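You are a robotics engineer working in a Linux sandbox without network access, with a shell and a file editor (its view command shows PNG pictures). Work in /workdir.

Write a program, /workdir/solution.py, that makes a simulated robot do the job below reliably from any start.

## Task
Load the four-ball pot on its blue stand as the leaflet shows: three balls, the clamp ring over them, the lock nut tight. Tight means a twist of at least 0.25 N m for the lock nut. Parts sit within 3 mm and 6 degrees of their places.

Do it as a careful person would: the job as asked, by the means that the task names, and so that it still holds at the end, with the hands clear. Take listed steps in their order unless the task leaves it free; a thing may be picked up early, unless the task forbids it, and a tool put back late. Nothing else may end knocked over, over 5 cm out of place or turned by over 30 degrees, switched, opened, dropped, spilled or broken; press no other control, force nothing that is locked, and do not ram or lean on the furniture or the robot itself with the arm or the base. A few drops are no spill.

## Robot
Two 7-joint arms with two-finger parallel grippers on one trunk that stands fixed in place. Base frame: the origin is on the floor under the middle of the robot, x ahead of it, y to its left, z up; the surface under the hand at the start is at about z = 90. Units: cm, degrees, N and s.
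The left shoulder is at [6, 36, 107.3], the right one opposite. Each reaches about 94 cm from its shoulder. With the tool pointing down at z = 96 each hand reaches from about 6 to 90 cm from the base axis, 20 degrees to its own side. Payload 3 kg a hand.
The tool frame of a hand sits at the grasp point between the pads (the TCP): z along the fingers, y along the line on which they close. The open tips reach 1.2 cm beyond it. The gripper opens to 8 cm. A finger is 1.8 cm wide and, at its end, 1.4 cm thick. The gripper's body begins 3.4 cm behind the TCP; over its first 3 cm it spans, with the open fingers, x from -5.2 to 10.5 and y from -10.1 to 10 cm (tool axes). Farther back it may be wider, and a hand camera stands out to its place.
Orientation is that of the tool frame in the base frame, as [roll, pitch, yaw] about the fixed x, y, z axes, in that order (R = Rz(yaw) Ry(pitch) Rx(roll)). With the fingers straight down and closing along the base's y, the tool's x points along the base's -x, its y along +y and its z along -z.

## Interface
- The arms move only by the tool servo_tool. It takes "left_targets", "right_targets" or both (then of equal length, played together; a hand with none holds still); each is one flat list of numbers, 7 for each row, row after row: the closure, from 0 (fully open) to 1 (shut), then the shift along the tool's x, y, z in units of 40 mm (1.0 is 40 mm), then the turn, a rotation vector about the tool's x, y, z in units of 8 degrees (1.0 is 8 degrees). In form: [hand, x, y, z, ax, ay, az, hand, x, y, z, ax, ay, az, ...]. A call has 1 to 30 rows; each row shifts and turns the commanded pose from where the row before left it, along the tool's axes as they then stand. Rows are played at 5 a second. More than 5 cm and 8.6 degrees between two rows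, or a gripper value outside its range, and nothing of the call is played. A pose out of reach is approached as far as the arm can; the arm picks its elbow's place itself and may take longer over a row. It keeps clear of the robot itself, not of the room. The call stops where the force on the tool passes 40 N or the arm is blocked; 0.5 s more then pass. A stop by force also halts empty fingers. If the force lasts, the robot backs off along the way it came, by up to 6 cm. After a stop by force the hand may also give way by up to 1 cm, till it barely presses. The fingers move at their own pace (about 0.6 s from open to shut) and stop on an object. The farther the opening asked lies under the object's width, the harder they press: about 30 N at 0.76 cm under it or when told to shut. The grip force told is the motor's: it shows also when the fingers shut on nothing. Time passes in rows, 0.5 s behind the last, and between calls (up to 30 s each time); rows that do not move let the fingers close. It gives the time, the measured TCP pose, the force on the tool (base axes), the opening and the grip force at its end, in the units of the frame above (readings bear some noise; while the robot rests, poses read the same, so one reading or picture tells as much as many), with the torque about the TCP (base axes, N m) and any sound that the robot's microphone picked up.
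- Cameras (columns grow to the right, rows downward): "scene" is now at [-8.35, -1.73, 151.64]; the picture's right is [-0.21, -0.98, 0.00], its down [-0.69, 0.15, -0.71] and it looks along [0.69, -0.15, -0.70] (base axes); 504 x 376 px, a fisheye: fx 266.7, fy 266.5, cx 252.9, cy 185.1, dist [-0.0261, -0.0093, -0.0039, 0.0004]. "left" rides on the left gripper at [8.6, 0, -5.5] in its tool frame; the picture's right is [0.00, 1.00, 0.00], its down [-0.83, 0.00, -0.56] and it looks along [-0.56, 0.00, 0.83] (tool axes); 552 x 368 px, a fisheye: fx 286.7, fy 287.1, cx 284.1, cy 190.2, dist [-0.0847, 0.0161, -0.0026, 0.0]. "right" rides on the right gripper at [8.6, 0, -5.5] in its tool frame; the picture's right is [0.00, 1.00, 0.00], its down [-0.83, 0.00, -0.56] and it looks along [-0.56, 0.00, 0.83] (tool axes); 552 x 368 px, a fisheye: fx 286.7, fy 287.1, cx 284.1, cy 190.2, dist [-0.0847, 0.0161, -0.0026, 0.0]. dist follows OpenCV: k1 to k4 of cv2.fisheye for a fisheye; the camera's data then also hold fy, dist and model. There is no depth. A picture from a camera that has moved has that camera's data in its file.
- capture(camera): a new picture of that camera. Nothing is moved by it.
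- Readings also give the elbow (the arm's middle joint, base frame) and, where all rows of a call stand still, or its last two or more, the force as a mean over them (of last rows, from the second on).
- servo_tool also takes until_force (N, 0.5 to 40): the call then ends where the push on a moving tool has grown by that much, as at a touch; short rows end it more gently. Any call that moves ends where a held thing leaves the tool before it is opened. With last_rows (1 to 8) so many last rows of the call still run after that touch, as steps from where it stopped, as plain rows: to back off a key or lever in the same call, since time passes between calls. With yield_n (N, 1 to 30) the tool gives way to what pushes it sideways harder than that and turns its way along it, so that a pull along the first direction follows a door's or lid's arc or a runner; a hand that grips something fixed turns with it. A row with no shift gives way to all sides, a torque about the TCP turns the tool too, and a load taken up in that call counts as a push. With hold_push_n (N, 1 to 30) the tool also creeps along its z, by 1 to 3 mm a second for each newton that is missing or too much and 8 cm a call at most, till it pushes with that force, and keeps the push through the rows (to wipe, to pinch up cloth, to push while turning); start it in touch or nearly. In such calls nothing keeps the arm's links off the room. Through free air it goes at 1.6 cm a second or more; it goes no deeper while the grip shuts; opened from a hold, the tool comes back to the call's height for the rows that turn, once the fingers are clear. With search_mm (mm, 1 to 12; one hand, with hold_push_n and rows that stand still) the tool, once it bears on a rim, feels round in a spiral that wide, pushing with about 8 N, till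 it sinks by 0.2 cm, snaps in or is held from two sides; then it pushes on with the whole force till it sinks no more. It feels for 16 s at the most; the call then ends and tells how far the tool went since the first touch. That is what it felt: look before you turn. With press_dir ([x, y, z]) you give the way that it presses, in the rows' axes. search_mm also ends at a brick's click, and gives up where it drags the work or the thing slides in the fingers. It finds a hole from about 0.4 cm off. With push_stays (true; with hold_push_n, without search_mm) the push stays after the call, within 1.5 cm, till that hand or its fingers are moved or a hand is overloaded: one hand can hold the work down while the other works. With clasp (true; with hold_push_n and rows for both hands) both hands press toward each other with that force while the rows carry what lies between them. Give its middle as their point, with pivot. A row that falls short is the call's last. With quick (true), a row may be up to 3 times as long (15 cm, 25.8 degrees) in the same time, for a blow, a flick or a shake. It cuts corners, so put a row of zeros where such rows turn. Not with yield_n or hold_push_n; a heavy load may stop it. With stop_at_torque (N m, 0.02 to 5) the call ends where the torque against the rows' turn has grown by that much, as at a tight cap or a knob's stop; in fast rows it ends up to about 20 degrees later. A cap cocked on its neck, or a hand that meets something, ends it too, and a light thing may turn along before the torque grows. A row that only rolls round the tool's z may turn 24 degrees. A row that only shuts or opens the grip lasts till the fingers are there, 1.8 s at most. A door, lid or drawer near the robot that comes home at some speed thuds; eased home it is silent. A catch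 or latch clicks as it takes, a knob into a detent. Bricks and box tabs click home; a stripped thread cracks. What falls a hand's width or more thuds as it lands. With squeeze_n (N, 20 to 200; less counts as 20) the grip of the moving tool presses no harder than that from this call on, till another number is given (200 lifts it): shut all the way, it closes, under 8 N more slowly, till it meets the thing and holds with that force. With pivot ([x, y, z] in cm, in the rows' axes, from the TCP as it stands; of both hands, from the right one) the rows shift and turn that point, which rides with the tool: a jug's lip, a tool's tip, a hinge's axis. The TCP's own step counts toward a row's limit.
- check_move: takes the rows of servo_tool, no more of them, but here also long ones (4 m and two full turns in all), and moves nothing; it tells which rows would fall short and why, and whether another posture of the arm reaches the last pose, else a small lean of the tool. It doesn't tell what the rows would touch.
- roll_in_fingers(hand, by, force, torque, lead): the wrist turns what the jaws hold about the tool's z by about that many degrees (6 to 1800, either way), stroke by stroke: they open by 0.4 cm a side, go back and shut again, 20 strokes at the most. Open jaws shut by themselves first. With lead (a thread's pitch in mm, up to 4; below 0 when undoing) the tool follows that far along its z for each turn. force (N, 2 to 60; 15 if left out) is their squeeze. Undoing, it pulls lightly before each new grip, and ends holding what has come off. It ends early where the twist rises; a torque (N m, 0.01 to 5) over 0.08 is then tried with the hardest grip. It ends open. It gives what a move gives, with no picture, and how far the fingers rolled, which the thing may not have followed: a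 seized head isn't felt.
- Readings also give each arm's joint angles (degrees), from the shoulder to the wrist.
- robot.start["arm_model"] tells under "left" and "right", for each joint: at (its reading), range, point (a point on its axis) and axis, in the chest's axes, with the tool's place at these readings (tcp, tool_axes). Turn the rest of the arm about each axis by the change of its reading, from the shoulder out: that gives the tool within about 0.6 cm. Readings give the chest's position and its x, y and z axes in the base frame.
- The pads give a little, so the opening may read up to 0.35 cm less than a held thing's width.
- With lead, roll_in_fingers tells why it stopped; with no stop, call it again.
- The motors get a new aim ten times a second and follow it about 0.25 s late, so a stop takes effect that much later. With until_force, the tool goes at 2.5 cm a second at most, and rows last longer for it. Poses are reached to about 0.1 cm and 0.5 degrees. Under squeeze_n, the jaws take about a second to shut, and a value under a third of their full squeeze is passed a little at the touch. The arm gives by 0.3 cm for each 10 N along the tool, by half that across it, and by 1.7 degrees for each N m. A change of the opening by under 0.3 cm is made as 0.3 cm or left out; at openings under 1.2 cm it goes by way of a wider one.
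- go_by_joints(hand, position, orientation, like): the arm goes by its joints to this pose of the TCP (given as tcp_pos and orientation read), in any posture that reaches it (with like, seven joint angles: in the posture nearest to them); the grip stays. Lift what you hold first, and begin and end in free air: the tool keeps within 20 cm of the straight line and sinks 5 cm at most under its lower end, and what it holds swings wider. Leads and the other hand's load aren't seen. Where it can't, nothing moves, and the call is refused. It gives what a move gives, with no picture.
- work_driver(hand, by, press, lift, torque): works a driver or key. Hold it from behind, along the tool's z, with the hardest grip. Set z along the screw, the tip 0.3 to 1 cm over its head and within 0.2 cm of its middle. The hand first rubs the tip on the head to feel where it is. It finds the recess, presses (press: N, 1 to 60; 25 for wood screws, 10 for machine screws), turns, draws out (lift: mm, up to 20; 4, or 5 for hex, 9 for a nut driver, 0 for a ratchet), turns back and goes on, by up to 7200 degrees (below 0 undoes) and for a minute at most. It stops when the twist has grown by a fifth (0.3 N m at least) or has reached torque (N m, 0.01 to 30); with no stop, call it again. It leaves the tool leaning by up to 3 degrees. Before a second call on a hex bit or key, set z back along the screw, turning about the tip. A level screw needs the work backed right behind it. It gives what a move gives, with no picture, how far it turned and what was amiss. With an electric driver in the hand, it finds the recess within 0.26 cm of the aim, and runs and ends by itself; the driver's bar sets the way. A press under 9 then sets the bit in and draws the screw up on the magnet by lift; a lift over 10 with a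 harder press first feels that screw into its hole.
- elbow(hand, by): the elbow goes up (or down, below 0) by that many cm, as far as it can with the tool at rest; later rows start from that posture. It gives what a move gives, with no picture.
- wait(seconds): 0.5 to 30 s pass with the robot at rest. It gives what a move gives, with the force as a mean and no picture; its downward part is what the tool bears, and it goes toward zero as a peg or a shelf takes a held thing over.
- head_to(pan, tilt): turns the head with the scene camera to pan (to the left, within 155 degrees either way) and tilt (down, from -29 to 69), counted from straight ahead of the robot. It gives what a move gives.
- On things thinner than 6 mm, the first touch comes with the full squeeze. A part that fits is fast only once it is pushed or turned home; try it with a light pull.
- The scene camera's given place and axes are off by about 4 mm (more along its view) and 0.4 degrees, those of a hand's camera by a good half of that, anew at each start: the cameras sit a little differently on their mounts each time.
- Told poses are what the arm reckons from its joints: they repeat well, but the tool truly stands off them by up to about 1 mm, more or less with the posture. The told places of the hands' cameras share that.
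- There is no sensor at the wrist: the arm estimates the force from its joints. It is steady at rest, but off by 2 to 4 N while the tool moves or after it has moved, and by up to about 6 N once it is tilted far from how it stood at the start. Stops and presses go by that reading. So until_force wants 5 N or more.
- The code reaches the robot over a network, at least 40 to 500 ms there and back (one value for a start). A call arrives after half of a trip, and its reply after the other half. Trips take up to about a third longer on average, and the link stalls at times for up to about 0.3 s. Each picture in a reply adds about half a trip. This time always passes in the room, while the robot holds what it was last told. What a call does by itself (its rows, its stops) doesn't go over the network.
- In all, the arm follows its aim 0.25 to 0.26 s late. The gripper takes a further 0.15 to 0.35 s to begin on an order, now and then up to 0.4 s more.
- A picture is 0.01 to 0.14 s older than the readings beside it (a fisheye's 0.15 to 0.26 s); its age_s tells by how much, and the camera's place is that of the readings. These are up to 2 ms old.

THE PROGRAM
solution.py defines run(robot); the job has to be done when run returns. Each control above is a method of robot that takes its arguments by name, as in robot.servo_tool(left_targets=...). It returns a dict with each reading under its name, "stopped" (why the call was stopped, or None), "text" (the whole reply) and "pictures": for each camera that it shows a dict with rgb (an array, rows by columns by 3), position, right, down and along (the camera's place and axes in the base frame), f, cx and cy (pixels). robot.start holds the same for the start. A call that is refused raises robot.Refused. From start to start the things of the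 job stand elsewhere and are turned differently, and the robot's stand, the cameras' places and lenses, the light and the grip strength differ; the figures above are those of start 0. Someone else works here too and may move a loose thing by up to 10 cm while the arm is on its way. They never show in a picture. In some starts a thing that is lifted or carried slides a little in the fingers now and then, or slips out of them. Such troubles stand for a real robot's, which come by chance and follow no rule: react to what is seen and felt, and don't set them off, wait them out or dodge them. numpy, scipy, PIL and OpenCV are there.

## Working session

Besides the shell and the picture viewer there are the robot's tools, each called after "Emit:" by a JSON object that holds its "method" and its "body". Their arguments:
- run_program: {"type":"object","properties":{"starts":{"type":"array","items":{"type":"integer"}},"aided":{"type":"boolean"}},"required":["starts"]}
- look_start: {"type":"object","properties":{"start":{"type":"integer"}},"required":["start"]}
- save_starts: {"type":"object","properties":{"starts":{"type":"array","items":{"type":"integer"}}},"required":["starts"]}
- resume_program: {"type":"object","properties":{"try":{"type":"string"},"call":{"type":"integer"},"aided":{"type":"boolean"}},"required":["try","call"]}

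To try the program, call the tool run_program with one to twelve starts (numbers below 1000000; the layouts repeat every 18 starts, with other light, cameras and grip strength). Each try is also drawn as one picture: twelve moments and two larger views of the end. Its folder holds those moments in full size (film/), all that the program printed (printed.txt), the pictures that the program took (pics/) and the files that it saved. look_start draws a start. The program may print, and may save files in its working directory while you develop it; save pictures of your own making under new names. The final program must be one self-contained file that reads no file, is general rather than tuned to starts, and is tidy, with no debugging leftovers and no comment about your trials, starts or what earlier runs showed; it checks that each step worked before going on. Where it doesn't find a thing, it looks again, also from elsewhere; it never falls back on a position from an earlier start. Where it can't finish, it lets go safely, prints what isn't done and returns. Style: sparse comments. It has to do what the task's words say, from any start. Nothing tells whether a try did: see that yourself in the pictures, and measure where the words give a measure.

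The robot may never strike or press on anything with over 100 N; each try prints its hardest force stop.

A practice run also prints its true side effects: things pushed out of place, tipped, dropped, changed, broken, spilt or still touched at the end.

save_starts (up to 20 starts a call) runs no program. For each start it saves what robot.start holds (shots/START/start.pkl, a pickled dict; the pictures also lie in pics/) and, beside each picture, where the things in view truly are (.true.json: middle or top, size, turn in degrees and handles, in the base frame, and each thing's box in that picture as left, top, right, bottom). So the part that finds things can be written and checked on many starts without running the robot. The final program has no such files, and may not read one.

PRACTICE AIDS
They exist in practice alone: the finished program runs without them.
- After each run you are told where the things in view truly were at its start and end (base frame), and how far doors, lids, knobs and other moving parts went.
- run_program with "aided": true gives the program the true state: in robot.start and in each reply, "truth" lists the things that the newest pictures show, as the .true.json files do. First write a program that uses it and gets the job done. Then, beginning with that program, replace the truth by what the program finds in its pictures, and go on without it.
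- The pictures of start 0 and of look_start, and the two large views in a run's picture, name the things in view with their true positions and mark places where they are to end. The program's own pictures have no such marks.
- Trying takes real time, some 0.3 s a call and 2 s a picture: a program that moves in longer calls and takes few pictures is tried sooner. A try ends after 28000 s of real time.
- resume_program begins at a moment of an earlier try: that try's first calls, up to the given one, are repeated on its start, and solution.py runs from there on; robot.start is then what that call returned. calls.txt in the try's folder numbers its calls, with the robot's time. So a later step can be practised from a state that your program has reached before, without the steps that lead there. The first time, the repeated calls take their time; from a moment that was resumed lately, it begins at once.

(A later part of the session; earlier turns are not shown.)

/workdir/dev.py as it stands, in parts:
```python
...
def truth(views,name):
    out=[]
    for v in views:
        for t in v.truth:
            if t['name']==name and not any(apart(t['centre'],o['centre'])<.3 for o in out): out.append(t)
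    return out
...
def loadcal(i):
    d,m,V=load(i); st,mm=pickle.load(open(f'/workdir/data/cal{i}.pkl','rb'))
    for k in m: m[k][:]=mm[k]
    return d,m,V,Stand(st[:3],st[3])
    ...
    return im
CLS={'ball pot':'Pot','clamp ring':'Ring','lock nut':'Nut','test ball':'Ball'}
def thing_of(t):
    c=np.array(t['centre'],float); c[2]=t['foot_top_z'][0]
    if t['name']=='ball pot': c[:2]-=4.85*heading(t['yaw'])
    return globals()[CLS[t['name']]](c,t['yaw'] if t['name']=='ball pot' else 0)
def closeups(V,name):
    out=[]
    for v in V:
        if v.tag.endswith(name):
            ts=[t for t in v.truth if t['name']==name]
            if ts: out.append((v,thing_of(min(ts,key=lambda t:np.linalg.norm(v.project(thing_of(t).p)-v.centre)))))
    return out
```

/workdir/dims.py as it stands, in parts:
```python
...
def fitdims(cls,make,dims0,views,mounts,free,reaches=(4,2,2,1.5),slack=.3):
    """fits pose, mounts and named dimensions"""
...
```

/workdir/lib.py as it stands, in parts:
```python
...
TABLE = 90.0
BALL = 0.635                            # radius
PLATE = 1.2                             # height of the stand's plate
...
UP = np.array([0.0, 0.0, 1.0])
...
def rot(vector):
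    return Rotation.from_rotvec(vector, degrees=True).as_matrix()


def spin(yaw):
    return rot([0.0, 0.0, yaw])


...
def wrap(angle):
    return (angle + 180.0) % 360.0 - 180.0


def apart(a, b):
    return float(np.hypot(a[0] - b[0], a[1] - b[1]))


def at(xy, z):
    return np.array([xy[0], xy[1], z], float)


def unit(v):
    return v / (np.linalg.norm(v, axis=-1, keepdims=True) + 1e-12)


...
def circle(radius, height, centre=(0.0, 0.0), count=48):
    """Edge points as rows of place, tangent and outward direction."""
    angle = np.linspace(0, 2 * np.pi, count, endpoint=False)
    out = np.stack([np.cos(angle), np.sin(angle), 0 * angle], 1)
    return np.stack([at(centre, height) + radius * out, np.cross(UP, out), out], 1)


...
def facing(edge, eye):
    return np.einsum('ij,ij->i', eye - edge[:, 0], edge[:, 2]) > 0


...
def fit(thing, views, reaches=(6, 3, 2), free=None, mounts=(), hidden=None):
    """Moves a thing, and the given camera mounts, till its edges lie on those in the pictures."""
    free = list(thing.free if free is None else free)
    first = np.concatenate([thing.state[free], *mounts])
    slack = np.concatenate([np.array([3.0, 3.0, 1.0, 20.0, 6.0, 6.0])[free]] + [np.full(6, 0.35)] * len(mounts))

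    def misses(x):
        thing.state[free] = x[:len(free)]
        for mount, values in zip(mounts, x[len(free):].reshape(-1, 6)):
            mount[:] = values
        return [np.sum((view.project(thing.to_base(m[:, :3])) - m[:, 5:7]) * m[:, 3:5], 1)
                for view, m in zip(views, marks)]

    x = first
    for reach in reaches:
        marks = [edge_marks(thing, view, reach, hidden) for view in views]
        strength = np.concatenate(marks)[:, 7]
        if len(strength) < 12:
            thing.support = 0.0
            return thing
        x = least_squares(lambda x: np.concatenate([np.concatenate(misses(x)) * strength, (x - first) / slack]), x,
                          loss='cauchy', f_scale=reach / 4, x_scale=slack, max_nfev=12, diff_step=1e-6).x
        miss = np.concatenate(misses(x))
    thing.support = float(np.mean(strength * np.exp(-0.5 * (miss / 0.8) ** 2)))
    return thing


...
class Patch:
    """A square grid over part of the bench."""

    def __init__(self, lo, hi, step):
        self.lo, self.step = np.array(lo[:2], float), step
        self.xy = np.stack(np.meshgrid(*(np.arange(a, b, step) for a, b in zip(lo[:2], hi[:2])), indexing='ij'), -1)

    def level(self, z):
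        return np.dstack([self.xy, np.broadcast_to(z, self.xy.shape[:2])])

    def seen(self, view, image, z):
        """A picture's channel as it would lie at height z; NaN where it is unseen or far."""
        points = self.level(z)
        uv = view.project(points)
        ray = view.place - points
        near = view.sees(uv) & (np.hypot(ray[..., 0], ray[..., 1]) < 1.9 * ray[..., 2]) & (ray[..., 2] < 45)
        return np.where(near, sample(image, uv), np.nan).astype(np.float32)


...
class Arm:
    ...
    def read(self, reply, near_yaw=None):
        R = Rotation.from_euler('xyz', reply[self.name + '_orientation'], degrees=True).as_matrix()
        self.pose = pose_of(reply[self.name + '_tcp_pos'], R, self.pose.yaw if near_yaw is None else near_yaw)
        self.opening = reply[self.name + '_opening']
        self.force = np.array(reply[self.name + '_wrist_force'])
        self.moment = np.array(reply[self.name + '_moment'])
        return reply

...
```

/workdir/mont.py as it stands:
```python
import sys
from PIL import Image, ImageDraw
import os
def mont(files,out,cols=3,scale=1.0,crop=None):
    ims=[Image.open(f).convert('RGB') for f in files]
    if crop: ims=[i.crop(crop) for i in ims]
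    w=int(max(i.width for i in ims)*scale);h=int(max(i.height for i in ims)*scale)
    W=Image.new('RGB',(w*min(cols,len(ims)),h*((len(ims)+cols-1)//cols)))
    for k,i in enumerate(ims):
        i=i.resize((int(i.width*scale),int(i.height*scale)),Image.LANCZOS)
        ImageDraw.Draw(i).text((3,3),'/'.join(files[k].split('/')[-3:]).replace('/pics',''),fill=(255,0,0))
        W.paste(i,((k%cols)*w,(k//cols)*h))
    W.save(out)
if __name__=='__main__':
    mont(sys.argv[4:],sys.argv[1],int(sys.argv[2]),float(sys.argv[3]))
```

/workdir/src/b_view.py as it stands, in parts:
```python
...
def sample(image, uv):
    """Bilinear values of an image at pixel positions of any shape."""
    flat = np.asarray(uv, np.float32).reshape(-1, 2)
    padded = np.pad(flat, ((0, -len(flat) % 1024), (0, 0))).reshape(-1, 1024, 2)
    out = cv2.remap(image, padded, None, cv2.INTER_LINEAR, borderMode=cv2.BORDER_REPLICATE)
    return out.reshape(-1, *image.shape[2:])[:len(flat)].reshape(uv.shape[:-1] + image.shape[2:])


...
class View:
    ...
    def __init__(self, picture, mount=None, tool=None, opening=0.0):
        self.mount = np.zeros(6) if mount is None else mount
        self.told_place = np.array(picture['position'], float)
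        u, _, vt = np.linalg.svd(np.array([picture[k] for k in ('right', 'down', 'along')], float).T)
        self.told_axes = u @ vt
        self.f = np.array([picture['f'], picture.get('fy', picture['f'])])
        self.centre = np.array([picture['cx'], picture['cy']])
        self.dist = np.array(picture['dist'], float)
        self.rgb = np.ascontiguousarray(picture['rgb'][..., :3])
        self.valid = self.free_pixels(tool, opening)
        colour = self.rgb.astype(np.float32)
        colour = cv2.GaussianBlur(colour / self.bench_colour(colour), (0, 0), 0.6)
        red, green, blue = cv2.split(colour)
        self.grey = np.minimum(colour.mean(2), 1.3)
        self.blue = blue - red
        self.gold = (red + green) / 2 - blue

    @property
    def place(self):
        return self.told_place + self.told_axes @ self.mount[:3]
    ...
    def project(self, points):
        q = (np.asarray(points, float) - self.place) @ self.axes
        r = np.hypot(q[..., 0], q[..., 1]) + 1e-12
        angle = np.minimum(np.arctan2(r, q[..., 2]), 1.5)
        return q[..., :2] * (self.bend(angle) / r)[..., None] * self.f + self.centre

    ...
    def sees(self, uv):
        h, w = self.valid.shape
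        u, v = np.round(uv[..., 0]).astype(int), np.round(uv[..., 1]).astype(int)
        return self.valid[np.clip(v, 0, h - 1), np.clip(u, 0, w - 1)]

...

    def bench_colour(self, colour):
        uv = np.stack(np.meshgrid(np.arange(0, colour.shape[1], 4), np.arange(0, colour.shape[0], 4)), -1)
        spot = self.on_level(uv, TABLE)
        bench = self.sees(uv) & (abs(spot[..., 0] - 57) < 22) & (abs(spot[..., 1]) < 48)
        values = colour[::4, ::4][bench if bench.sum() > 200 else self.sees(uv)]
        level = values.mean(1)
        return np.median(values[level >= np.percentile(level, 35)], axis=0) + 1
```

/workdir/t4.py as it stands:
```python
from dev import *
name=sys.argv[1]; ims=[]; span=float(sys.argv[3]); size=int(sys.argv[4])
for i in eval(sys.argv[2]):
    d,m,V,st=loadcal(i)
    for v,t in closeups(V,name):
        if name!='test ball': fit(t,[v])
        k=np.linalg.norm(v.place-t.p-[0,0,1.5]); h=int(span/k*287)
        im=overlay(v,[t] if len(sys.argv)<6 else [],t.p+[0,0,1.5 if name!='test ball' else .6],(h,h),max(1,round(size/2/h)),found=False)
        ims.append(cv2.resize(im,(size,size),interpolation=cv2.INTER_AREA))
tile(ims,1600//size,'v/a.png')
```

View /workdir/v/a.png

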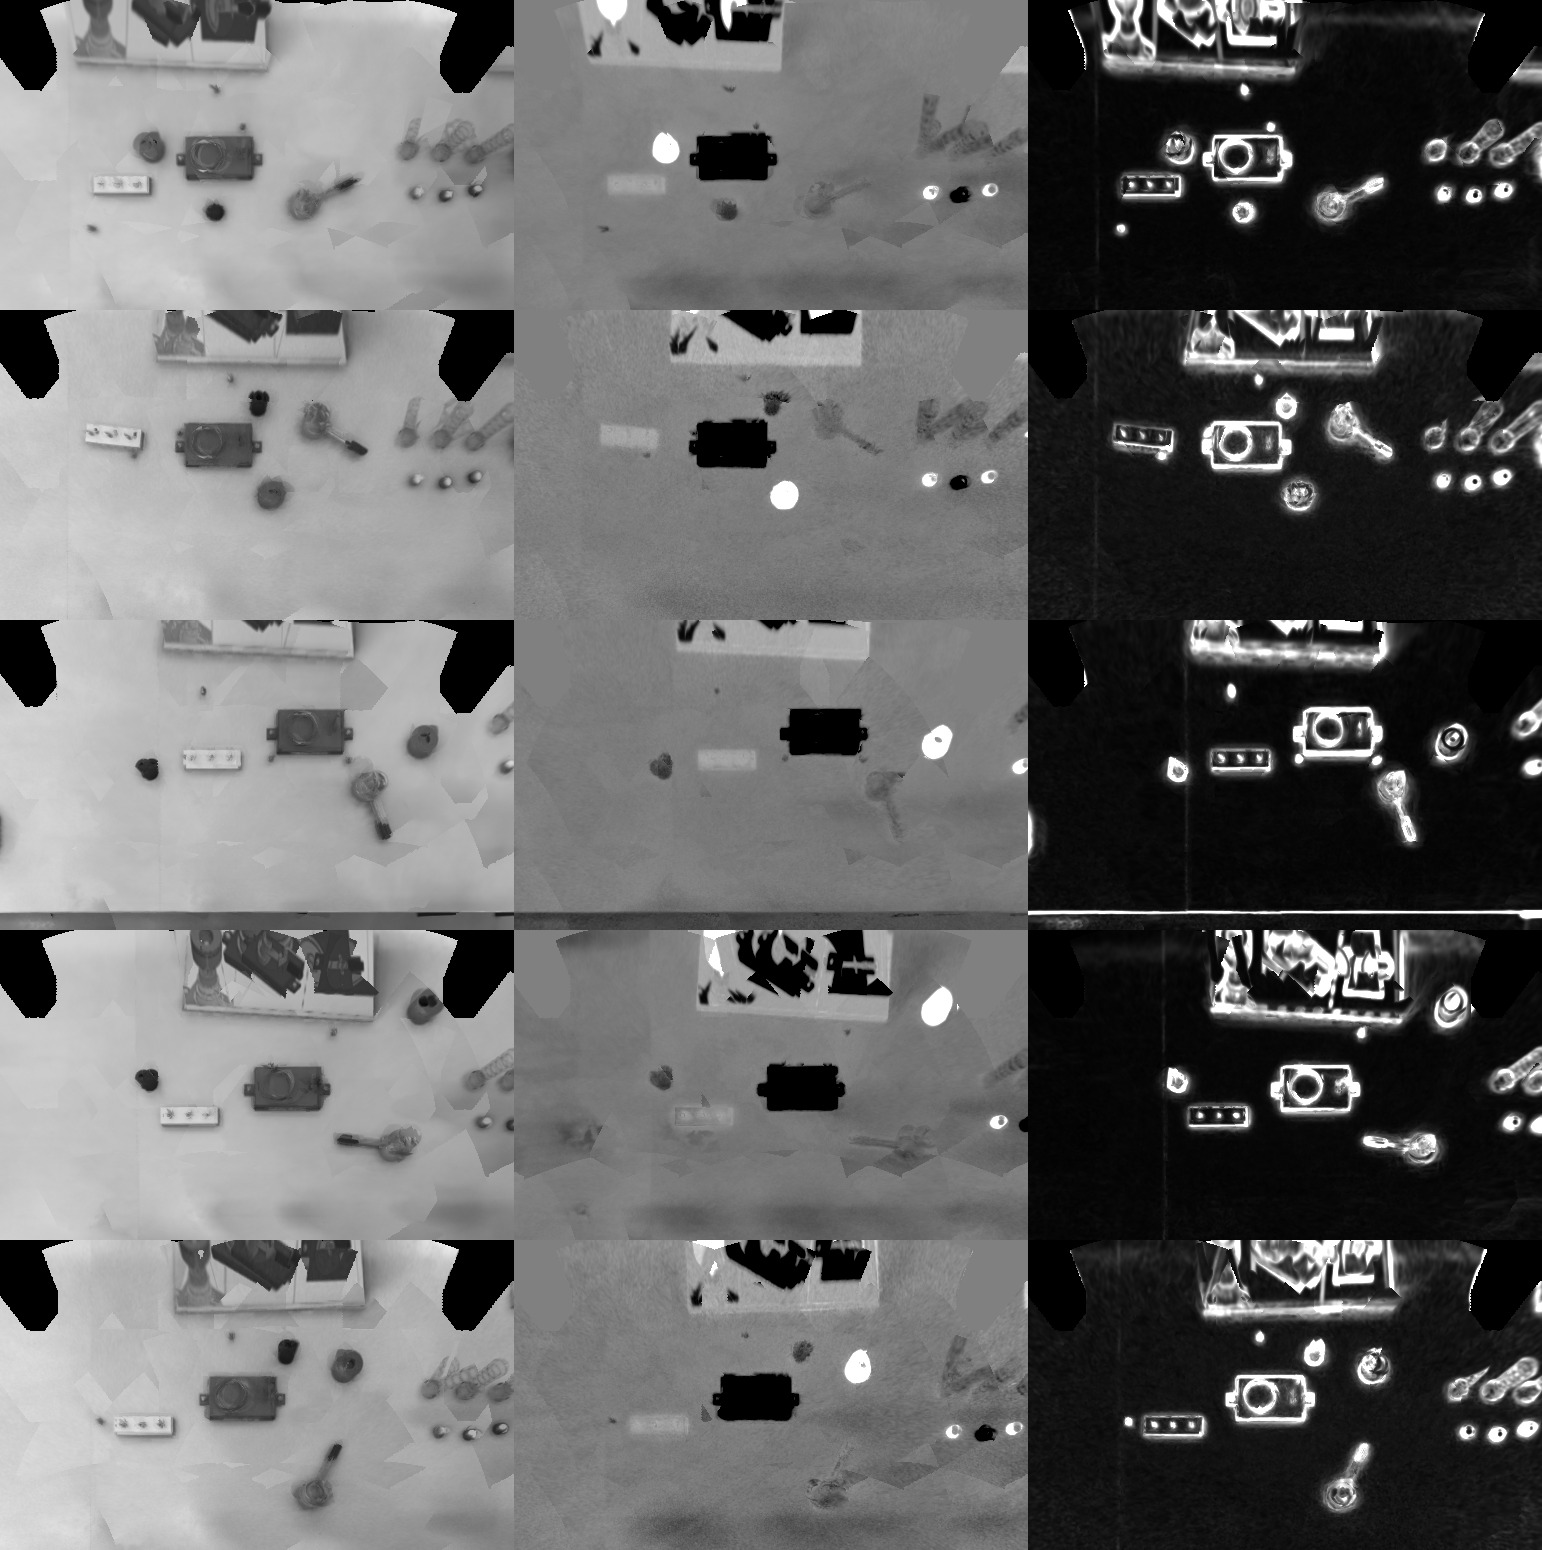

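```bash
cd /workdir; python3 - <<'E'
s=open('src/b_view.py').read()
s=s.replace('''        self.gold = (red + green) / 2 - blue

''','''        self.gold = (red + green) / 2 - blue
        self.cues = self.colour_cues()

''')
s=s.replace('''    def bench_colour(self''','''    def colour_cues(self):
        """How much each pixel looks like each kind of surface, about 0 to 1."""
        tint = cv2.GaussianBlur(self.gold / (self.grey + 0.1), (0, 0), 0.8)
        blue, brass = np.clip(-tint / 0.2 - 0.7, 0, 1), np.clip(tint / 0.2 - 1, 0, 1)
        black = np.clip((0.42 - self.grey) / 0.2, 0, 1) * (1 - blue) * (1 - brass)
        dx, dy = np.gradient(np.log(self.grey + 0.1))
        xx, xy, yy = (cv2.GaussianBlur(m, (0, 0), 2.0) for m in (dx * dx, dx * dy, dy * dy))
        busy = np.clip(np.sqrt(xx + yy) / 0.06, 0, 1)
        speckle = np.sqrt(np.maximum((xx + yy) / 2 - np.hypot((xx - yy) / 2, xy), 0)) / 0.06
        return dict(blue=blue, brass=brass, black=black, busy=busy, steel=(busy + black) * (1 - blue) * (1 - brass),
                    cream=np.clip(tint / 0.1, 0, 1) * (1 - brass), speckle=np.minimum(speckle, 1.5))

    def bench_colour(self''')
open('src/b_view.py','w').write(s)
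E
cat > src/c_shapes.py <<'E'
# ---------------------------------------------------------------- things

def circle(radius, height, centre=(0.0, 0.0), count=48):
    """Edge points as rows of place, tangent and outward direction."""
    angle = np.linspace(0, 2 * np.pi, count, endpoint=False)
    out = np.stack([np.cos(angle), np.sin(angle), 0 * angle], 1)
    return np.stack([at(centre, height) + radius * out, np.cross(UP, out), out], 1)


def line(a, b, out, count=10):
    points = np.linspace(a, b, count)
    return np.stack([points, 0 * points + unit(points[-1] - points[0]), 0 * points + out], 1)


def facing(edge, eye, least=0.0):
    return np.einsum('ij,ij->i', unit((eye - edge[:, 0])[:, :2]), edge[:, 2, :2]) > least


def near_side(edge, eye, least=0.0):
    return edge[facing(edge, eye, least)]


def far_side(edge, eye, least=0.0):
    return edge[~facing(edge, eye, least)]


def rod_sides(start, end, radius, height, eye):
    side = unit(np.cross([1.0, 0.0, 0.0], eye - height * UP))
    return np.concatenate([line([start, 0, height] + s * radius, [end, 0, height] + s * radius, s, 8)
                           for s in (side, -side)])


class Thing:
    """A rigid thing, with `p` in its foot.

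    discs: (x, y, inner radius, outer radius, top); slabs: (from x, to x, half width, top).
    edges(eye): (edge points, channel, 1 where the channel is higher inside, -1 where lower, 0 for either).
    """
    discs = slabs = ()
    free = (0, 1)
    yaws = (0.0,)

    def __init__(self, p, yaw=0.0, tilt=(0.0, 0.0)):
        self.state = np.array([*p, yaw, *tilt], float)
        self.support = 0.0

    @property
    def p(self):
        return self.state[:3]

    @property
    def yaw(self):
        return self.state[3]

    @property
    def R(self):
        return rot([*self.state[4:], 0.0]) @ spin(self.yaw)

    def to_base(self, points):
        return np.asarray(points, float) @ self.R.T + self.p

    def to_own(self, points):
        return (points - self.p) @ self.R

    def columns(self, points):
        """For each solid: the level distance of points from it, and their height over its top."""
        x, y, z = np.moveaxis(self.to_own(points), -1, 0)
        for cx, cy, inner, outer, top in self.discs:
            r = np.hypot(x - cx, y - cy)
            yield (np.maximum(r - outer, inner - r) if inner else r - outer), z - top
        for start, end, half, top in self.slabs:
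            yield np.maximum(np.maximum(start - x, x - end), abs(y) - half), z - top

    def beside(self, points):
        return np.min([level for level, _ in self.columns(points)], 0)

    def gap(self, points):
        return np.min([np.maximum(level, over) for level, over in self.columns(points)], 0)

    def pattern(self, points):
        gap = self.beside(points)
        return gap < -0.1, (gap > 0.5) & (gap < 1.6)


class Stand(Thing):
    name, cue, level = 'stand', 'blue', PLATE
    free, yaws = (0, 1, 3), range(-180, 180, 5)
    pins, screws = ((7.0, -0.92), (7.0, 0.92)), ((-6.2, 0.0), (10.7, 0.0))
    discs = ((0, 0, 2.88, 3.5, 1.8), *((*pin, 0, 0.42, 3.85) for pin in pins))
    slabs = ((-5.0, 9.5, 4.5, PLATE), (-7.2, 11.7, 1.25, 0.7))

    def pattern(self, points):
        inside, around = super().pattern(points)
        seat = abs(np.hypot(*self.to_own(points).T[:2]).T - 3.2) < 0.3
        return inside & ~seat, around | seat

    def edges(self, eye):
        def sides(inset, z):
            return np.concatenate(
                [line([-4.4, s * (4.5 - inset), z], [8.9, s * (4.5 - inset), z], [0, s, 0], 20) for s in (-1, 1)] +
                [line([x, s * 1.9, z], [x, s * 4.0, z], [np.sign(x), 0, 0], 6)
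                 for s in (-1, 1) for x in (inset - 5.0, 9.5 - inset)])
        return ([(near_side(sides(0.1, 0.0), eye), 'blue', 1), (far_side(sides(0.03, 1.13), eye), 'grey', -1),
                 (circle(3.5, 1.8), 'grey', 1), (circle(2.88, 1.6, count=24), 'grey', -1)] +
                [(circle(0.38, 3.85, pin, 10), 'grey', 1) for pin in self.pins] +
                [(circle(0.46, 0.7, screw, 10), 'grey', 1) for screw in self.screws])


class Leaflet(Thing):
    """A tent of card; `p` is the middle of its front edge."""
    name, cue, level = 'leaflet', 'cream', 0.0
    free, yaws = (0, 1, 3), range(-30, 31, 2)
    slabs = ((0.0, 19.5, 21.0, 26.5),)

    def gap(self, points):
        x, y, z = np.moveaxis(self.to_own(points), -1, 0)
        return np.max([0.34 * z - 0.94 * x, abs(y) - 21.0, x - 19.5, z - 27.0], 0)

    def pattern(self, points):
        x, y, _ = np.moveaxis(self.to_own(points), -1, 0)
        inside = (x > 0) & (x < 3) & (abs(y) < 21)
        return inside, (abs(x) < 3) & (abs(y) < 24) & ~inside

    def edges(self, eye):
        return [(line([0, -20, 0], [0, 20, 0], [-1, 0, 0], 50), 'gold', 1)]


class Rest(Thing):
    name, cue, level = 'ball rest', 'cream', 1.0
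    free, yaws = (0, 1, 3), range(-90, 90, 5)
    tees = ((-4.0, 0.0), (0.0, 0.0), (4.0, 0.0))
    discs = tuple((*tee, 0, 0.55, 2.0) for tee in tees)
    slabs = ((-6.25, 6.25, 2.0, 1.0),)

    def edges(self, eye):
        sides = [line([-5.8, 2 * s, 1], [5.8, 2 * s, 1], [0, s, 0], 16) for s in (-1, 1)]
        ends = [line([6.25 * s, -1.6, 1], [6.25 * s, 1.6, 1], [s, 0, 0], 8) for s in (-1, 1)]
        return [(np.concatenate(sides + ends), 'grey', 1)]


class Pot(Thing):
    name, cue, level = 'pot', 'steel', 1.8
    free, yaws = (0, 1, 3), range(-180, 180, 4)
    discs = ((0, 0, 0, 2.8, 2.1), (0, 0, 0, 2.25, 3.6))
    slabs = ((2.7, 9.0, 0.45, 2.0), (9.0, 12.5, 0.65, 2.2))

    def edges(self, eye):
        return [(circle(1.9, 3.6), 'grey', -1), (near_side(circle(2.25, 3.55), eye, 0.3), 'grey', 1),
                (far_side(circle(2.25, 3.55), eye), 'grey', 0),
                (near_side(circle(2.65, 2.1), eye, 0.3), 'grey', -1), (near_side(circle(2.8, 2.0), eye, 0.3), 'grey', 1),
                (rod_sides(9.3, 12.2, 0.6, 1.5, eye), 'grey', -1)]


class Ring(Thing):
    name, cue, level = 'clamp ring', 'black', 1.2
    discs = ((0, 0, 0, 1.8, 2.1),)

    def edges(self, eye):
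        return [(near_side(circle(1.8, 0.0), eye), 'grey', -1), (far_side(circle(1.8, 2.1), eye), 'grey', -1)]


class Nut(Thing):
    name, cue, level = 'lock nut', 'brass', 1.2
    discs = ((0, 0, 0, 2.8, 2.1),)

    def edges(self, eye):
        return [(near_side(circle(2.8, 0.0), eye), 'gold', 1), (far_side(circle(2.8, 2.1), eye), 'gold', 1),
                (circle(1.2, 2.1, count=32), 'grey', -1)]


class Ball(Thing):
    name = 'ball'
    discs = ((0, 0, 0, BALL, 2 * BALL),)

    def edges(self, eye):
        sight = unit(eye - BALL * UP)
        across = unit(np.cross(sight, [1.0, 0.3, 0.0]))
        edge = circle(BALL, 0.0, count=28) @ np.array([across, np.cross(sight, across), sight])
        edge[:, 0, 2] += BALL
        return [(edge, 'grey', -1)]


# ---------------------------------------------------------------- measuring

def edge_pixels(thing, view, edge):
    """Where edge points show in a picture, and their outward normals there."""
    uv, ahead, out = view.project(thing.to_base(edge[:, 0] + 0.01 * np.array([0 * edge[:, 0], edge[:, 1], edge[:, 2]])))
    normal = unit(ahead - uv)[:, ::-1] * [1, -1]
    return uv, normal * np.sign(np.sum(normal * (out - uv), 1))[:, None]


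def edge_marks(thing, view, reach):
    """Seeks each edge point of a thing along its normal. Rows: own point, normal, pixel found, strength."""
    offsets = np.arange(-reach - 1.0, reach + 1.01, 0.5)
    marks = [np.zeros((0, 8))]
    for edge, channel, sign in thing.edges(thing.to_own(view.place)):
        if not len(edge):
            continue
        uv, normal = edge_pixels(thing, view, edge)
        track = uv[:, None] + offsets[:, None] * normal[:, None]
        along = normal[:, None, ::-1] * [1, -1]
        values = sum(sample(getattr(view, channel), track + k * along) for k in (-1, 0, 1)) / 3
        fall = values[:, :-2] - values[:, 2:]
        fall = fall * sign if sign else abs(fall)
        best = 1 + np.argmax(fall[:, 1:-1] * np.exp(-0.5 * (offsets[2:-2] / reach) ** 2), 1)
        a, b, c = (fall[np.arange(len(uv)), best + k] for k in (-1, 0, 1))
        shift = offsets[1 + best] + 0.5 * np.clip(0.5 * (c - a) / np.maximum(2 * b - a - c, 1e-4), -1, 1)
        strength = np.clip((b - 0.008) / 0.03, 0, 1)
        rows = np.column_stack([edge[:, 0], normal, uv + shift[:, None] * normal, strength])
        marks.append(rows[view.sees(track).all(1)])
    return np.concatenate(marks)


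def fit(thing, views, reaches=(4, 2, 2), free=None, mounts=()):
    """Moves a thing, and the given camera mounts, till its edges lie on those in the pictures."""
    free = list(thing.free if free is None else free)
    first = np.concatenate([thing.state[free], *mounts])
    slack = np.concatenate([np.array([3.0, 3.0, 1.0, 20.0, 6.0, 6.0])[free]] + [np.full(6, 0.35)] * len(mounts))

    def misses(x):
        thing.state[free] = x[:len(free)]
        for mount, values in zip(mounts, x[len(free):].reshape(-1, 6)):
            mount[:] = values
        return np.concatenate([np.sum((view.project(thing.to_base(m[:, :3])) - m[:, 5:7]) * m[:, 3:5], 1)
                               for view, m in zip(views, marks)])

    thing.support, change = 0.0, np.zeros(len(first))
    for reach in reaches:
        marks = [edge_marks(thing, view, reach) for view in views]
        strength = np.concatenate([np.zeros((0, 8))] + marks)[:, 7]
        if len(strength) < 12:
            return thing
        change = least_squares(lambda c: np.concatenate([misses(first + c * slack) * strength, c]), change,
                               loss='cauchy', f_scale=reach / 4, max_nfev=12).x
        miss = misses(first + change * slack)
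    thing.support = float(np.mean(strength * np.exp(-0.5 * (miss / 0.8) ** 2)))
    return thing


def slide_to_edges(thing, views, span, step=0.1):
    """Shifts a thing to where, within the span, the pictures show most of its edges."""
    shifts = Patch((-span, -span), (span + step / 2,) * 2, step).level(0.0).reshape(-1, 1, 3)
    score = np.zeros(len(shifts))
    for view in views:
        for edge, channel, sign in thing.edges(thing.to_own(view.place)):
            if len(edge):
                _, normal = edge_pixels(thing, view, edge)
                uv, image = view.project(thing.to_base(edge[:, 0]) + shifts), getattr(view, channel)
                fall = np.tanh((sample(image, uv - normal) - sample(image, uv + normal)) / 0.08)
                score += np.sum((fall * sign if sign else abs(fall)) * view.sees(uv), 1)
    thing.state[:3] += shifts[np.argmax(score), 0]
    return thing


# ---------------------------------------------------------------- finding

class Patch:
    """A square grid over part of the bench."""

    def __init__(self, lo, hi, step):
        self.lo, self.step = np.array(lo[:2], float), step
        self.xy = np.stack(np.meshgrid(*(np.arange(a, b, step) for a, b in zip(lo[:2], hi[:2])), indexing='ij'), -1)

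    def level(self, z):
        return np.dstack([self.xy, np.broadcast_to(z, self.xy.shape[:2])])

    def cue(self, views, name, z, part=0.4):
        """A cue as it would lie at height z: a quantile over the views that see each cell."""
        points, layers = self.level(z), []
        for view in views:
            uv, ray = view.project(points), view.place - points
            near = view.sees(uv) & (np.hypot(ray[..., 0], ray[..., 1]) < 2.0 * ray[..., 2])
            layers.append(np.where(near, sample(view.cues[name], uv), np.nan))
        layers = np.sort(layers, 0)
        index = (np.maximum(np.isfinite(layers).sum(0) - 1, 0) * part).astype(int)
        return np.nan_to_num(np.take_along_axis(layers, index[None], 0)[0]).astype(np.float32)

    def peaks(self, score, distance, count):
        score = score.copy()
        for _ in range(count):
            cell = np.unravel_index(np.argmax(score), score.shape)
            yield cell, score[cell]
            score[np.linalg.norm(self.xy - self.xy[cell], axis=-1) < distance] = -9


def closest(views, point, count):
    seeing = [view for view in views if view.sees(view.project(point))]
    return sorted(seeing, key=lambda view: np.linalg.norm(view.place - point))[:count]


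def candidates(kind, views, patch, others=()):
    """The likeliest places of a kind of thing, each fitted to its edges, the best first."""
    cue = patch.cue(views, kind.cue, TABLE + kind.level)
    for other in others:
        cue[other.beside(patch.level(TABLE)) < 0] = 0
    half = round((25.0 if kind is Leaflet else 14.5 if kind.slabs else 4.5) / patch.step) * patch.step
    around = Patch((-half, -half), (half + patch.step / 2,) * 2, patch.step).level(0.0)
    scores = []
    for yaw in kind.yaws:
        inside, outside = kind((0, 0, 0), yaw).pattern(around)
        scores.append(cv2.filter2D(cue, -1, inside / inside.sum() - outside / outside.sum(),
                                   borderType=cv2.BORDER_CONSTANT))
    turn, score = np.argmax(scores, 0), np.max(scores, 0)
    found = []
    for cell, value in patch.peaks(score, 3.0, 4):
        if value > max(0.15, 0.5 * score.max()):
            thing = kind(at(patch.xy[cell], TABLE), kind.yaws[turn[cell]])
            near = closest(views, thing.p + UP, 4)
            fit(slide_to_edges(thing, near, 1.0), near)
            thing.likeness = float(value)
            found.append(thing)
    return sorted(found, key=lambda thing: -thing.support * thing.likeness)
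E
cat > t5.py <<'E'
from dev import *
P=Patch((34,-56),(102,56),.25)
N={Pot:'ball pot',Ring:'clamp ring',Nut:'lock nut',Rest:'ball rest'}
for i in range(18):
    d,m,V,st=loadcal(i); S=[v for v in V if v.tag=='survey']; known=[]; t=time.time(); s=f'{i}'
    for K in (Stand,Leaflet,Nut,Rest,Ring,Pot):
        c=candidates(K,S,P,known)
        if not c: s+=f' | {K.__name__} NONE'; continue
        known.append(c[0]); s+=f' | {K.__name__[:2]} '+','.join('%.2f/%.2f'%(a.likeness,a.support) for a in c[:2])
        if K in (Pot,Ring,Nut):
            tt=thing_of(truth(S,N[K])[0]); s+=' e%.2f'%apart(tt.p,c[0].p)+(' %.0f'%wrap(tt.yaw-c[0].yaw) if K is Pot else '')
        if K is Rest: tt=truth(S,N[K])[0]; s+=' e%.2f'%apart(tt['centre'],c[0].p)
        if K is Stand: s+=' e%.2f'%apart(st.p,c[0].p)
        if K is Leaflet:
            tt=min([t for v in V for t in v.truth if 'leaflet' in t['name']],key=lambda t:abs(t['centre'][1])); s+=' '+str(c[0].to_own(np.array(tt['centre']))[:2].round(1))+' %.0f'%wrap(tt['yaw']+90-c[0].yaw)
    print(s,'t%.1f'%(time.time()-t))
E
python3 t5.py
```

```text
0 | St 0.76/0.76,0.58/0.37 e0.02 | Le 0.34/0.11,0.31/0.12 [9.4 0.9] -0 | Nu 0.90/0.73 e0.08 | Re 0.23/0.72,0.17/0.45 e0.01 | Ri 0.77/0.71,0.46/0.21 e0.03 | Po 0.60/0.66,0.56/0.23 e0.17 1 t3.9
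1 | St 0.69/0.67,0.53/0.33 e0.02 | Le 0.39/0.16,0.34/0.17 [8.9 0.3] 1 | Nu 0.90/0.67 e0.06 | Re 0.35/0.73,0.24/0.44 e0.28 | Ri 0.88/0.68 e0.27 | Po 0.62/0.61,0.47/0.28 e0.10 -0 t3.5
2 | St 0.68/0.75,0.52/0.35 e0.02 | Le 0.29/0.02,0.26/0.02 [9.1 2. ] 0 | Nu 0.92/0.61 e0.04 | Re 0.32/0.88,0.35/0.25 e0.06 | Ri 0.73/0.81 e0.03 | Po 0.67/0.63,0.46/0.18 e0.01 0 t3.4
3 | St 0.75/0.68,0.57/0.36 e0.03 | Le 0.32/0.08,0.34/0.07 [9.2 1.9] 0 | Nu 0.88/0.60 e0.22 | Re 0.34/0.78,0.23/0.48 e0.07 | Ri 0.79/0.78 e0.07 | Po 0.58/0.64,0.47/0.58 e0.07 0 t3.6
4 | St 0.71/0.74,0.55/0.36 e0.01 | Le 0.40/0.13,0.38/0.13 [ 9.2 -0.3] -0 | Nu 0.93/0.54 e0.11 | Re 0.36/0.68,0.25/0.43 e0.16 | Ri 0.89/0.73 e0.12 | Po 0.54/0.49,0.52/0.24 e0.18 4 t3.5
5 | St 0.75/0.77,0.58/0.40 e0.04 | Le 0.34/0.10,0.31/0.10 [9.1 0.1] -1 | Nu 0.89/0.63 e0.29 | Re 0.36/0.62,0.24/0.42 e0.10 | Ri 0.85/0.75 e0.09 | Po 0.59/0.50,0.47/0.36 e0.21 -6 t3.9
6 | St 0.69/0.73,0.59/0.37 e0.03 | Le 0.36/0.06,0.33/0.06 [ 9.3 -0.7] -0 | Nu 0.90/0.73 e0.07 | Re 0.33/0.87,0.22/0.51 e0.17 | Ri 0.72/0.86,0.37/0.22 e0.15 | Po 0.59/0.25,0.61/0.20 e30.34 -106 t3.8
7 | St 0.68/0.79,0.53/0.40 e0.02 | Le 0.30/0.08,0.26/0.09 [ 9.1 -0.4] 0 | Nu 0.87/0.73 e0.11 | Re 0.33/0.87,0.24/0.55 e0.03 | Ri 0.81/0.81 e0.13 | Po 0.63/0.61,0.54/0.23 e0.06 0 t3.8
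8 | St 0.72/0.81,0.53/0.41 e0.03 | Le 0.26/0.02,0.24/0.02 [8.9 1. ] 0 | Nu 0.93/0.54 e0.17 | Re 0.34/0.69,0.28/0.26 e0.09 | Ri 0.78/0.76 e0.10 | Po 0.63/0.44,0.41/0.20 e0.09 -0 t3.6
9 | St 0.75/0.75,0.58/0.39 e0.01 | Le 0.27/0.08,0.24/0.08 [9.3 2.2] -0 | Nu 0.83/0.81 e0.20 | Re 0.20/0.33,0.26/0.23 e29.07 | Ri 0.76/0.87,0.42/0.24 e0.10 | Po 0.61/0.61,0.50/0.25 e0.11 -0 t3.4
10 | St 0.69/0.81,0.51/0.43 e0.01 | Le 0.30/0.07,0.32/0.07 [9.2 2.5] 0 | Nu 0.93/0.73 e0.05 | Re 0.36/0.29,0.35/0.22 e51.83 | Ri 0.68/0.86,0.44/0.27 e0.06 | Po 0.66/0.65,0.44/0.26 e0.13 -0 t3.8
11 | St 0.67/0.79,0.49/0.42 e0.01 | Le 0.29/0.03,0.24/0.03 [9.  0.7] 0 | Nu 0.88/0.65 e0.08 | Re 0.34/0.87,0.24/0.52 e0.07 | Ri 0.82/0.71 e0.12 | Po 0.67/0.58,0.48/0.20 e0.06 -0 t3.6
12 | St 0.64/0.71,0.49/0.37 e0.07 | Le 0.24/0.08,0.23/0.08 [ 9.2 -2.3] 0 | Nu 0.90/0.62 e0.24 | Re 0.29/0.64,0.25/0.41 e0.06 | Ri 0.91/0.72 e0.11 | Po 0.62/0.52,0.52/0.27 e0.08 -0 t3.6
13 | St 0.71/0.76,0.57/0.38 e0.03 | Le 0.28/0.02,0.24/0.02 [ 9.3 -1.1] 0 | Nu 0.89/0.71 e0.18 | Re 0.33/0.84,0.22/0.54 e0.09 | Ri 0.85/0.85 e0.05 | Po 0.62/0.66,0.53/0.27 e0.15 -0 t3.6
14 | St 0.71/0.78,0.52/0.41 e0.02 | Le 0.36/0.07,0.33/0.07 [ 9.4 -0.7] 0 | Nu 0.89/0.66 e0.03 | Re 0.32/0.72,0.23/0.33 e0.07 | Ri 0.84/0.77,0.43/0.32 e0.14 | Po 0.59/0.68,0.45/0.25 e0.08 -0 t3.7
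15 | St 0.73/0.86,0.54/0.45 e0.02 | Le 0.29/0.03,0.27/0.03 [ 9.4 -0.5] -0 | Nu 0.86/0.67 e0.11 | Re 0.33/0.89,0.33/0.24 e0.10 | Ri 0.70/0.90 e0.06 | Po 0.68/0.62,0.43/0.21 e0.10 -0 t3.5
16 | St 0.77/0.75,0.60/0.38 e0.02 | Le 0.34/0.04,0.32/0.04 [8.9 0.8] -0 | Nu 0.88/0.67 e0.21 | Re 0.27/0.84,0.18/0.51 e0.12 | Ri 0.93/0.80 e0.16 | Po 0.61/0.56,0.53/0.24 e0.06 0 t3.8
17 | St 0.71/0.77,0.56/0.40 e0.06 | Le 0.30/0.03,0.28/0.03 [9.2 0.8] 0 | Nu 0.87/0.74 e0.02 | Re 0.25/0.83,0.30/0.20 e0.08 | Ri 0.88/0.80 e0.11 | Po 0.65/0.63,0.52/0.26 e0.09 5 t3.8
```

```bash
cd /workdir; cat > dims2.py <<'E'
from dims import *
class P2(Thing):
    def edges(s,eye):
        d=s.d
        return [(near_side(circle(d['bn'],3.6),eye),'grey',-1),(far_side(circle(d['bf'],3.6),eye),'grey',-1),(near_side(circle(d['nn'],3.55),eye,.3),'grey',1),(far_side(circle(d['nf'],3.55),eye),'grey',0),
          (near_side(circle(d['s1'],2.1),eye,.3),'grey',-1),(near_side(circle(d['s2'],2.0),eye,.3),'grey',1),(rod_sides(9.3,12.2,d['gr'],d['gh'],eye),'grey',-1),
          (far_side(circle(d['l1'],2.65),eye,-.5),'grey',-1),(far_side(circle(d['l2'],2.65),eye,-.5),'grey',1)]
class R2(Thing):
    def edges(s,eye):
        d=s.d
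        return [(near_side(circle(d['n'],0),eye),'grey',-1),(far_side(circle(d['f'],2.1),eye),'grey',-1),(circle(d['h'],2.1),'grey',-1),(near_side(circle(d['t'],2.1),eye,.3),'grey',1)]
class N2(Thing):
    def edges(s,eye):
        d=s.d
        return [(near_side(circle(d['n'],0),eye),'gold',1),(far_side(circle(d['f'],2.1),eye),'gold',1),(circle(d['h'],2.1),'grey',-1),(near_side(circle(d['t'],2.05),eye,.3),'grey',1)]
for name,K,D0,free in (('ball pot',P2,dict(bn=1.9,bf=1.9,nn=2.25,nf=2.25,s1=2.65,s2=2.8,gr=.6,gh=1.5,l1=1.35,l2=1.5),[0,1,3]),('clamp ring',R2,dict(n=1.8,f=1.8,h=1.,t=1.75),[0,1]),('lock nut',N2,dict(n=2.8,f=2.8,h=1.2,t=2.75),[0,1])):
    out=[];E=[]
    for i in range(18):
        d,m,V,st=loadcal(i); c=closeups(V,name); t=c[-1][1]
        VV=[v for v in V if v.arm==c[-1][0].arm and np.linalg.norm(v.place-t.p)<30 and any(x['name']==name and apart(thing_of(x).p,t.p)<.1 for x in v.truth)]
        th,r=fitdims(K,K(t.p,t.yaw),D0,VV,[],free,(2,1.5,1.5),.2); out.append([th.d[n] for n in D0]); E.append(apart(th.p,t.p))
    print(name,np.round(E,2))
    print({n:(round(a,2),round(b,2)) for n,a,b in zip(D0,np.median(out,0).tolist(),np.std(out,0).tolist())})
E
python3 dims2.py; ls runs/006_start0/pics runs/007_start0/pics; python3 t4.py "clamp ring" "range(0,4)" 3.5 200 no; cp v/a.png v/b.png;  python3 t4.py "lock nut" "range(0,4)" 4.5 200 no; python3 mont.py v/c.png 1 1 v/a.png v/b.png
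```

```text
ball pot [0.07 0.14 0.06 0.09 0.15 0.13 0.06 0.08 0.16 0.08 0.13 0.04 0.16 0.11
 0.08 0.08 0.05 0.07]
{'bn': (1.93, 0.04), 'bf': (1.8, 0.06), 'nn': (2.24, 0.05), 'nf': (2.23, 0.06), 's1': (2.7, 0.05), 's2': (2.83, 0.05), 'gr': (0.67, 0.01), 'gh': (1.34, 0.12), 'l1': (1.22, 0.08), 'l2': (1.46, 0.06)}
clamp ring [0.05 0.26 0.07 0.01 0.12 0.09 0.18 0.18 0.19 0.16 0.04 0.02 0.01 0.14
 0.1  0.36 0.1  0.2 ]
{'n': (1.76, 0.05), 'f': (1.77, 0.03), 'h': (1.01, 0.02), 't': (1.75, 0.08)}
lock nut [0.07 0.05 0.01 0.03 0.05 0.11 0.08 0.17 0.01 0.08 0.08 0.08 0.04 0.11
 0.1  0.11 0.11 0.05]
{'n': (2.72, 0.02), 'f': (2.75, 0.03), 'h': (1.17, 0.02), 't': (2.79, 0.04)}
runs/006_start0/pics:
000_left.json
000_left.png
000_right.json
000_right.png
000_scene.json
000_scene.png
002_right.json
002_right.png
006_right.json
006_right.png
010_right.json
010_right.png
012_right.json
012_right.png
016_right.json
016_right.png
018_right.json
018_right.png
022_right.json
022_right.png
023_right.json
023_right.png
027_right.json
027_right.png
033_right.json
033_right.png
037_right.json
037_right.png
040_right.json
040_right.png
041_right.json
041_right.png
045_right.json
045_right.png
052_right.json
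052_right.png
055_right.json
055_right.png
059_right.json
059_right.png
060_right.json
060_right.png
063_right.json
063_right.png
070_right.json
070_right.png
073_right.json
073_right.png
077_right.json
077_right.png
079_right.json
079_right.png
080_right.json
080_right.png
084_right.json
084_right.png
088_right.json
088_right.png
091_right.json
091_right.png
094_right.json
094_right.png
096_right.json
096_right.png
098_right.json
098_right.png
099_right.json
099_right.png
103_right.json
103_right.png
106_right.json
106_right.png
110_right.json
110_right.png
112_right.json
112_right.png

runs/007_start0/pics:
113_right.json
113_right.png
116_right.json
116_right.png
119_right.json
119_right.png
122_right.json
122_right.png
125_right.json
125_right.png
128_right.json
128_right.png
130_right.json
130_right.png
```

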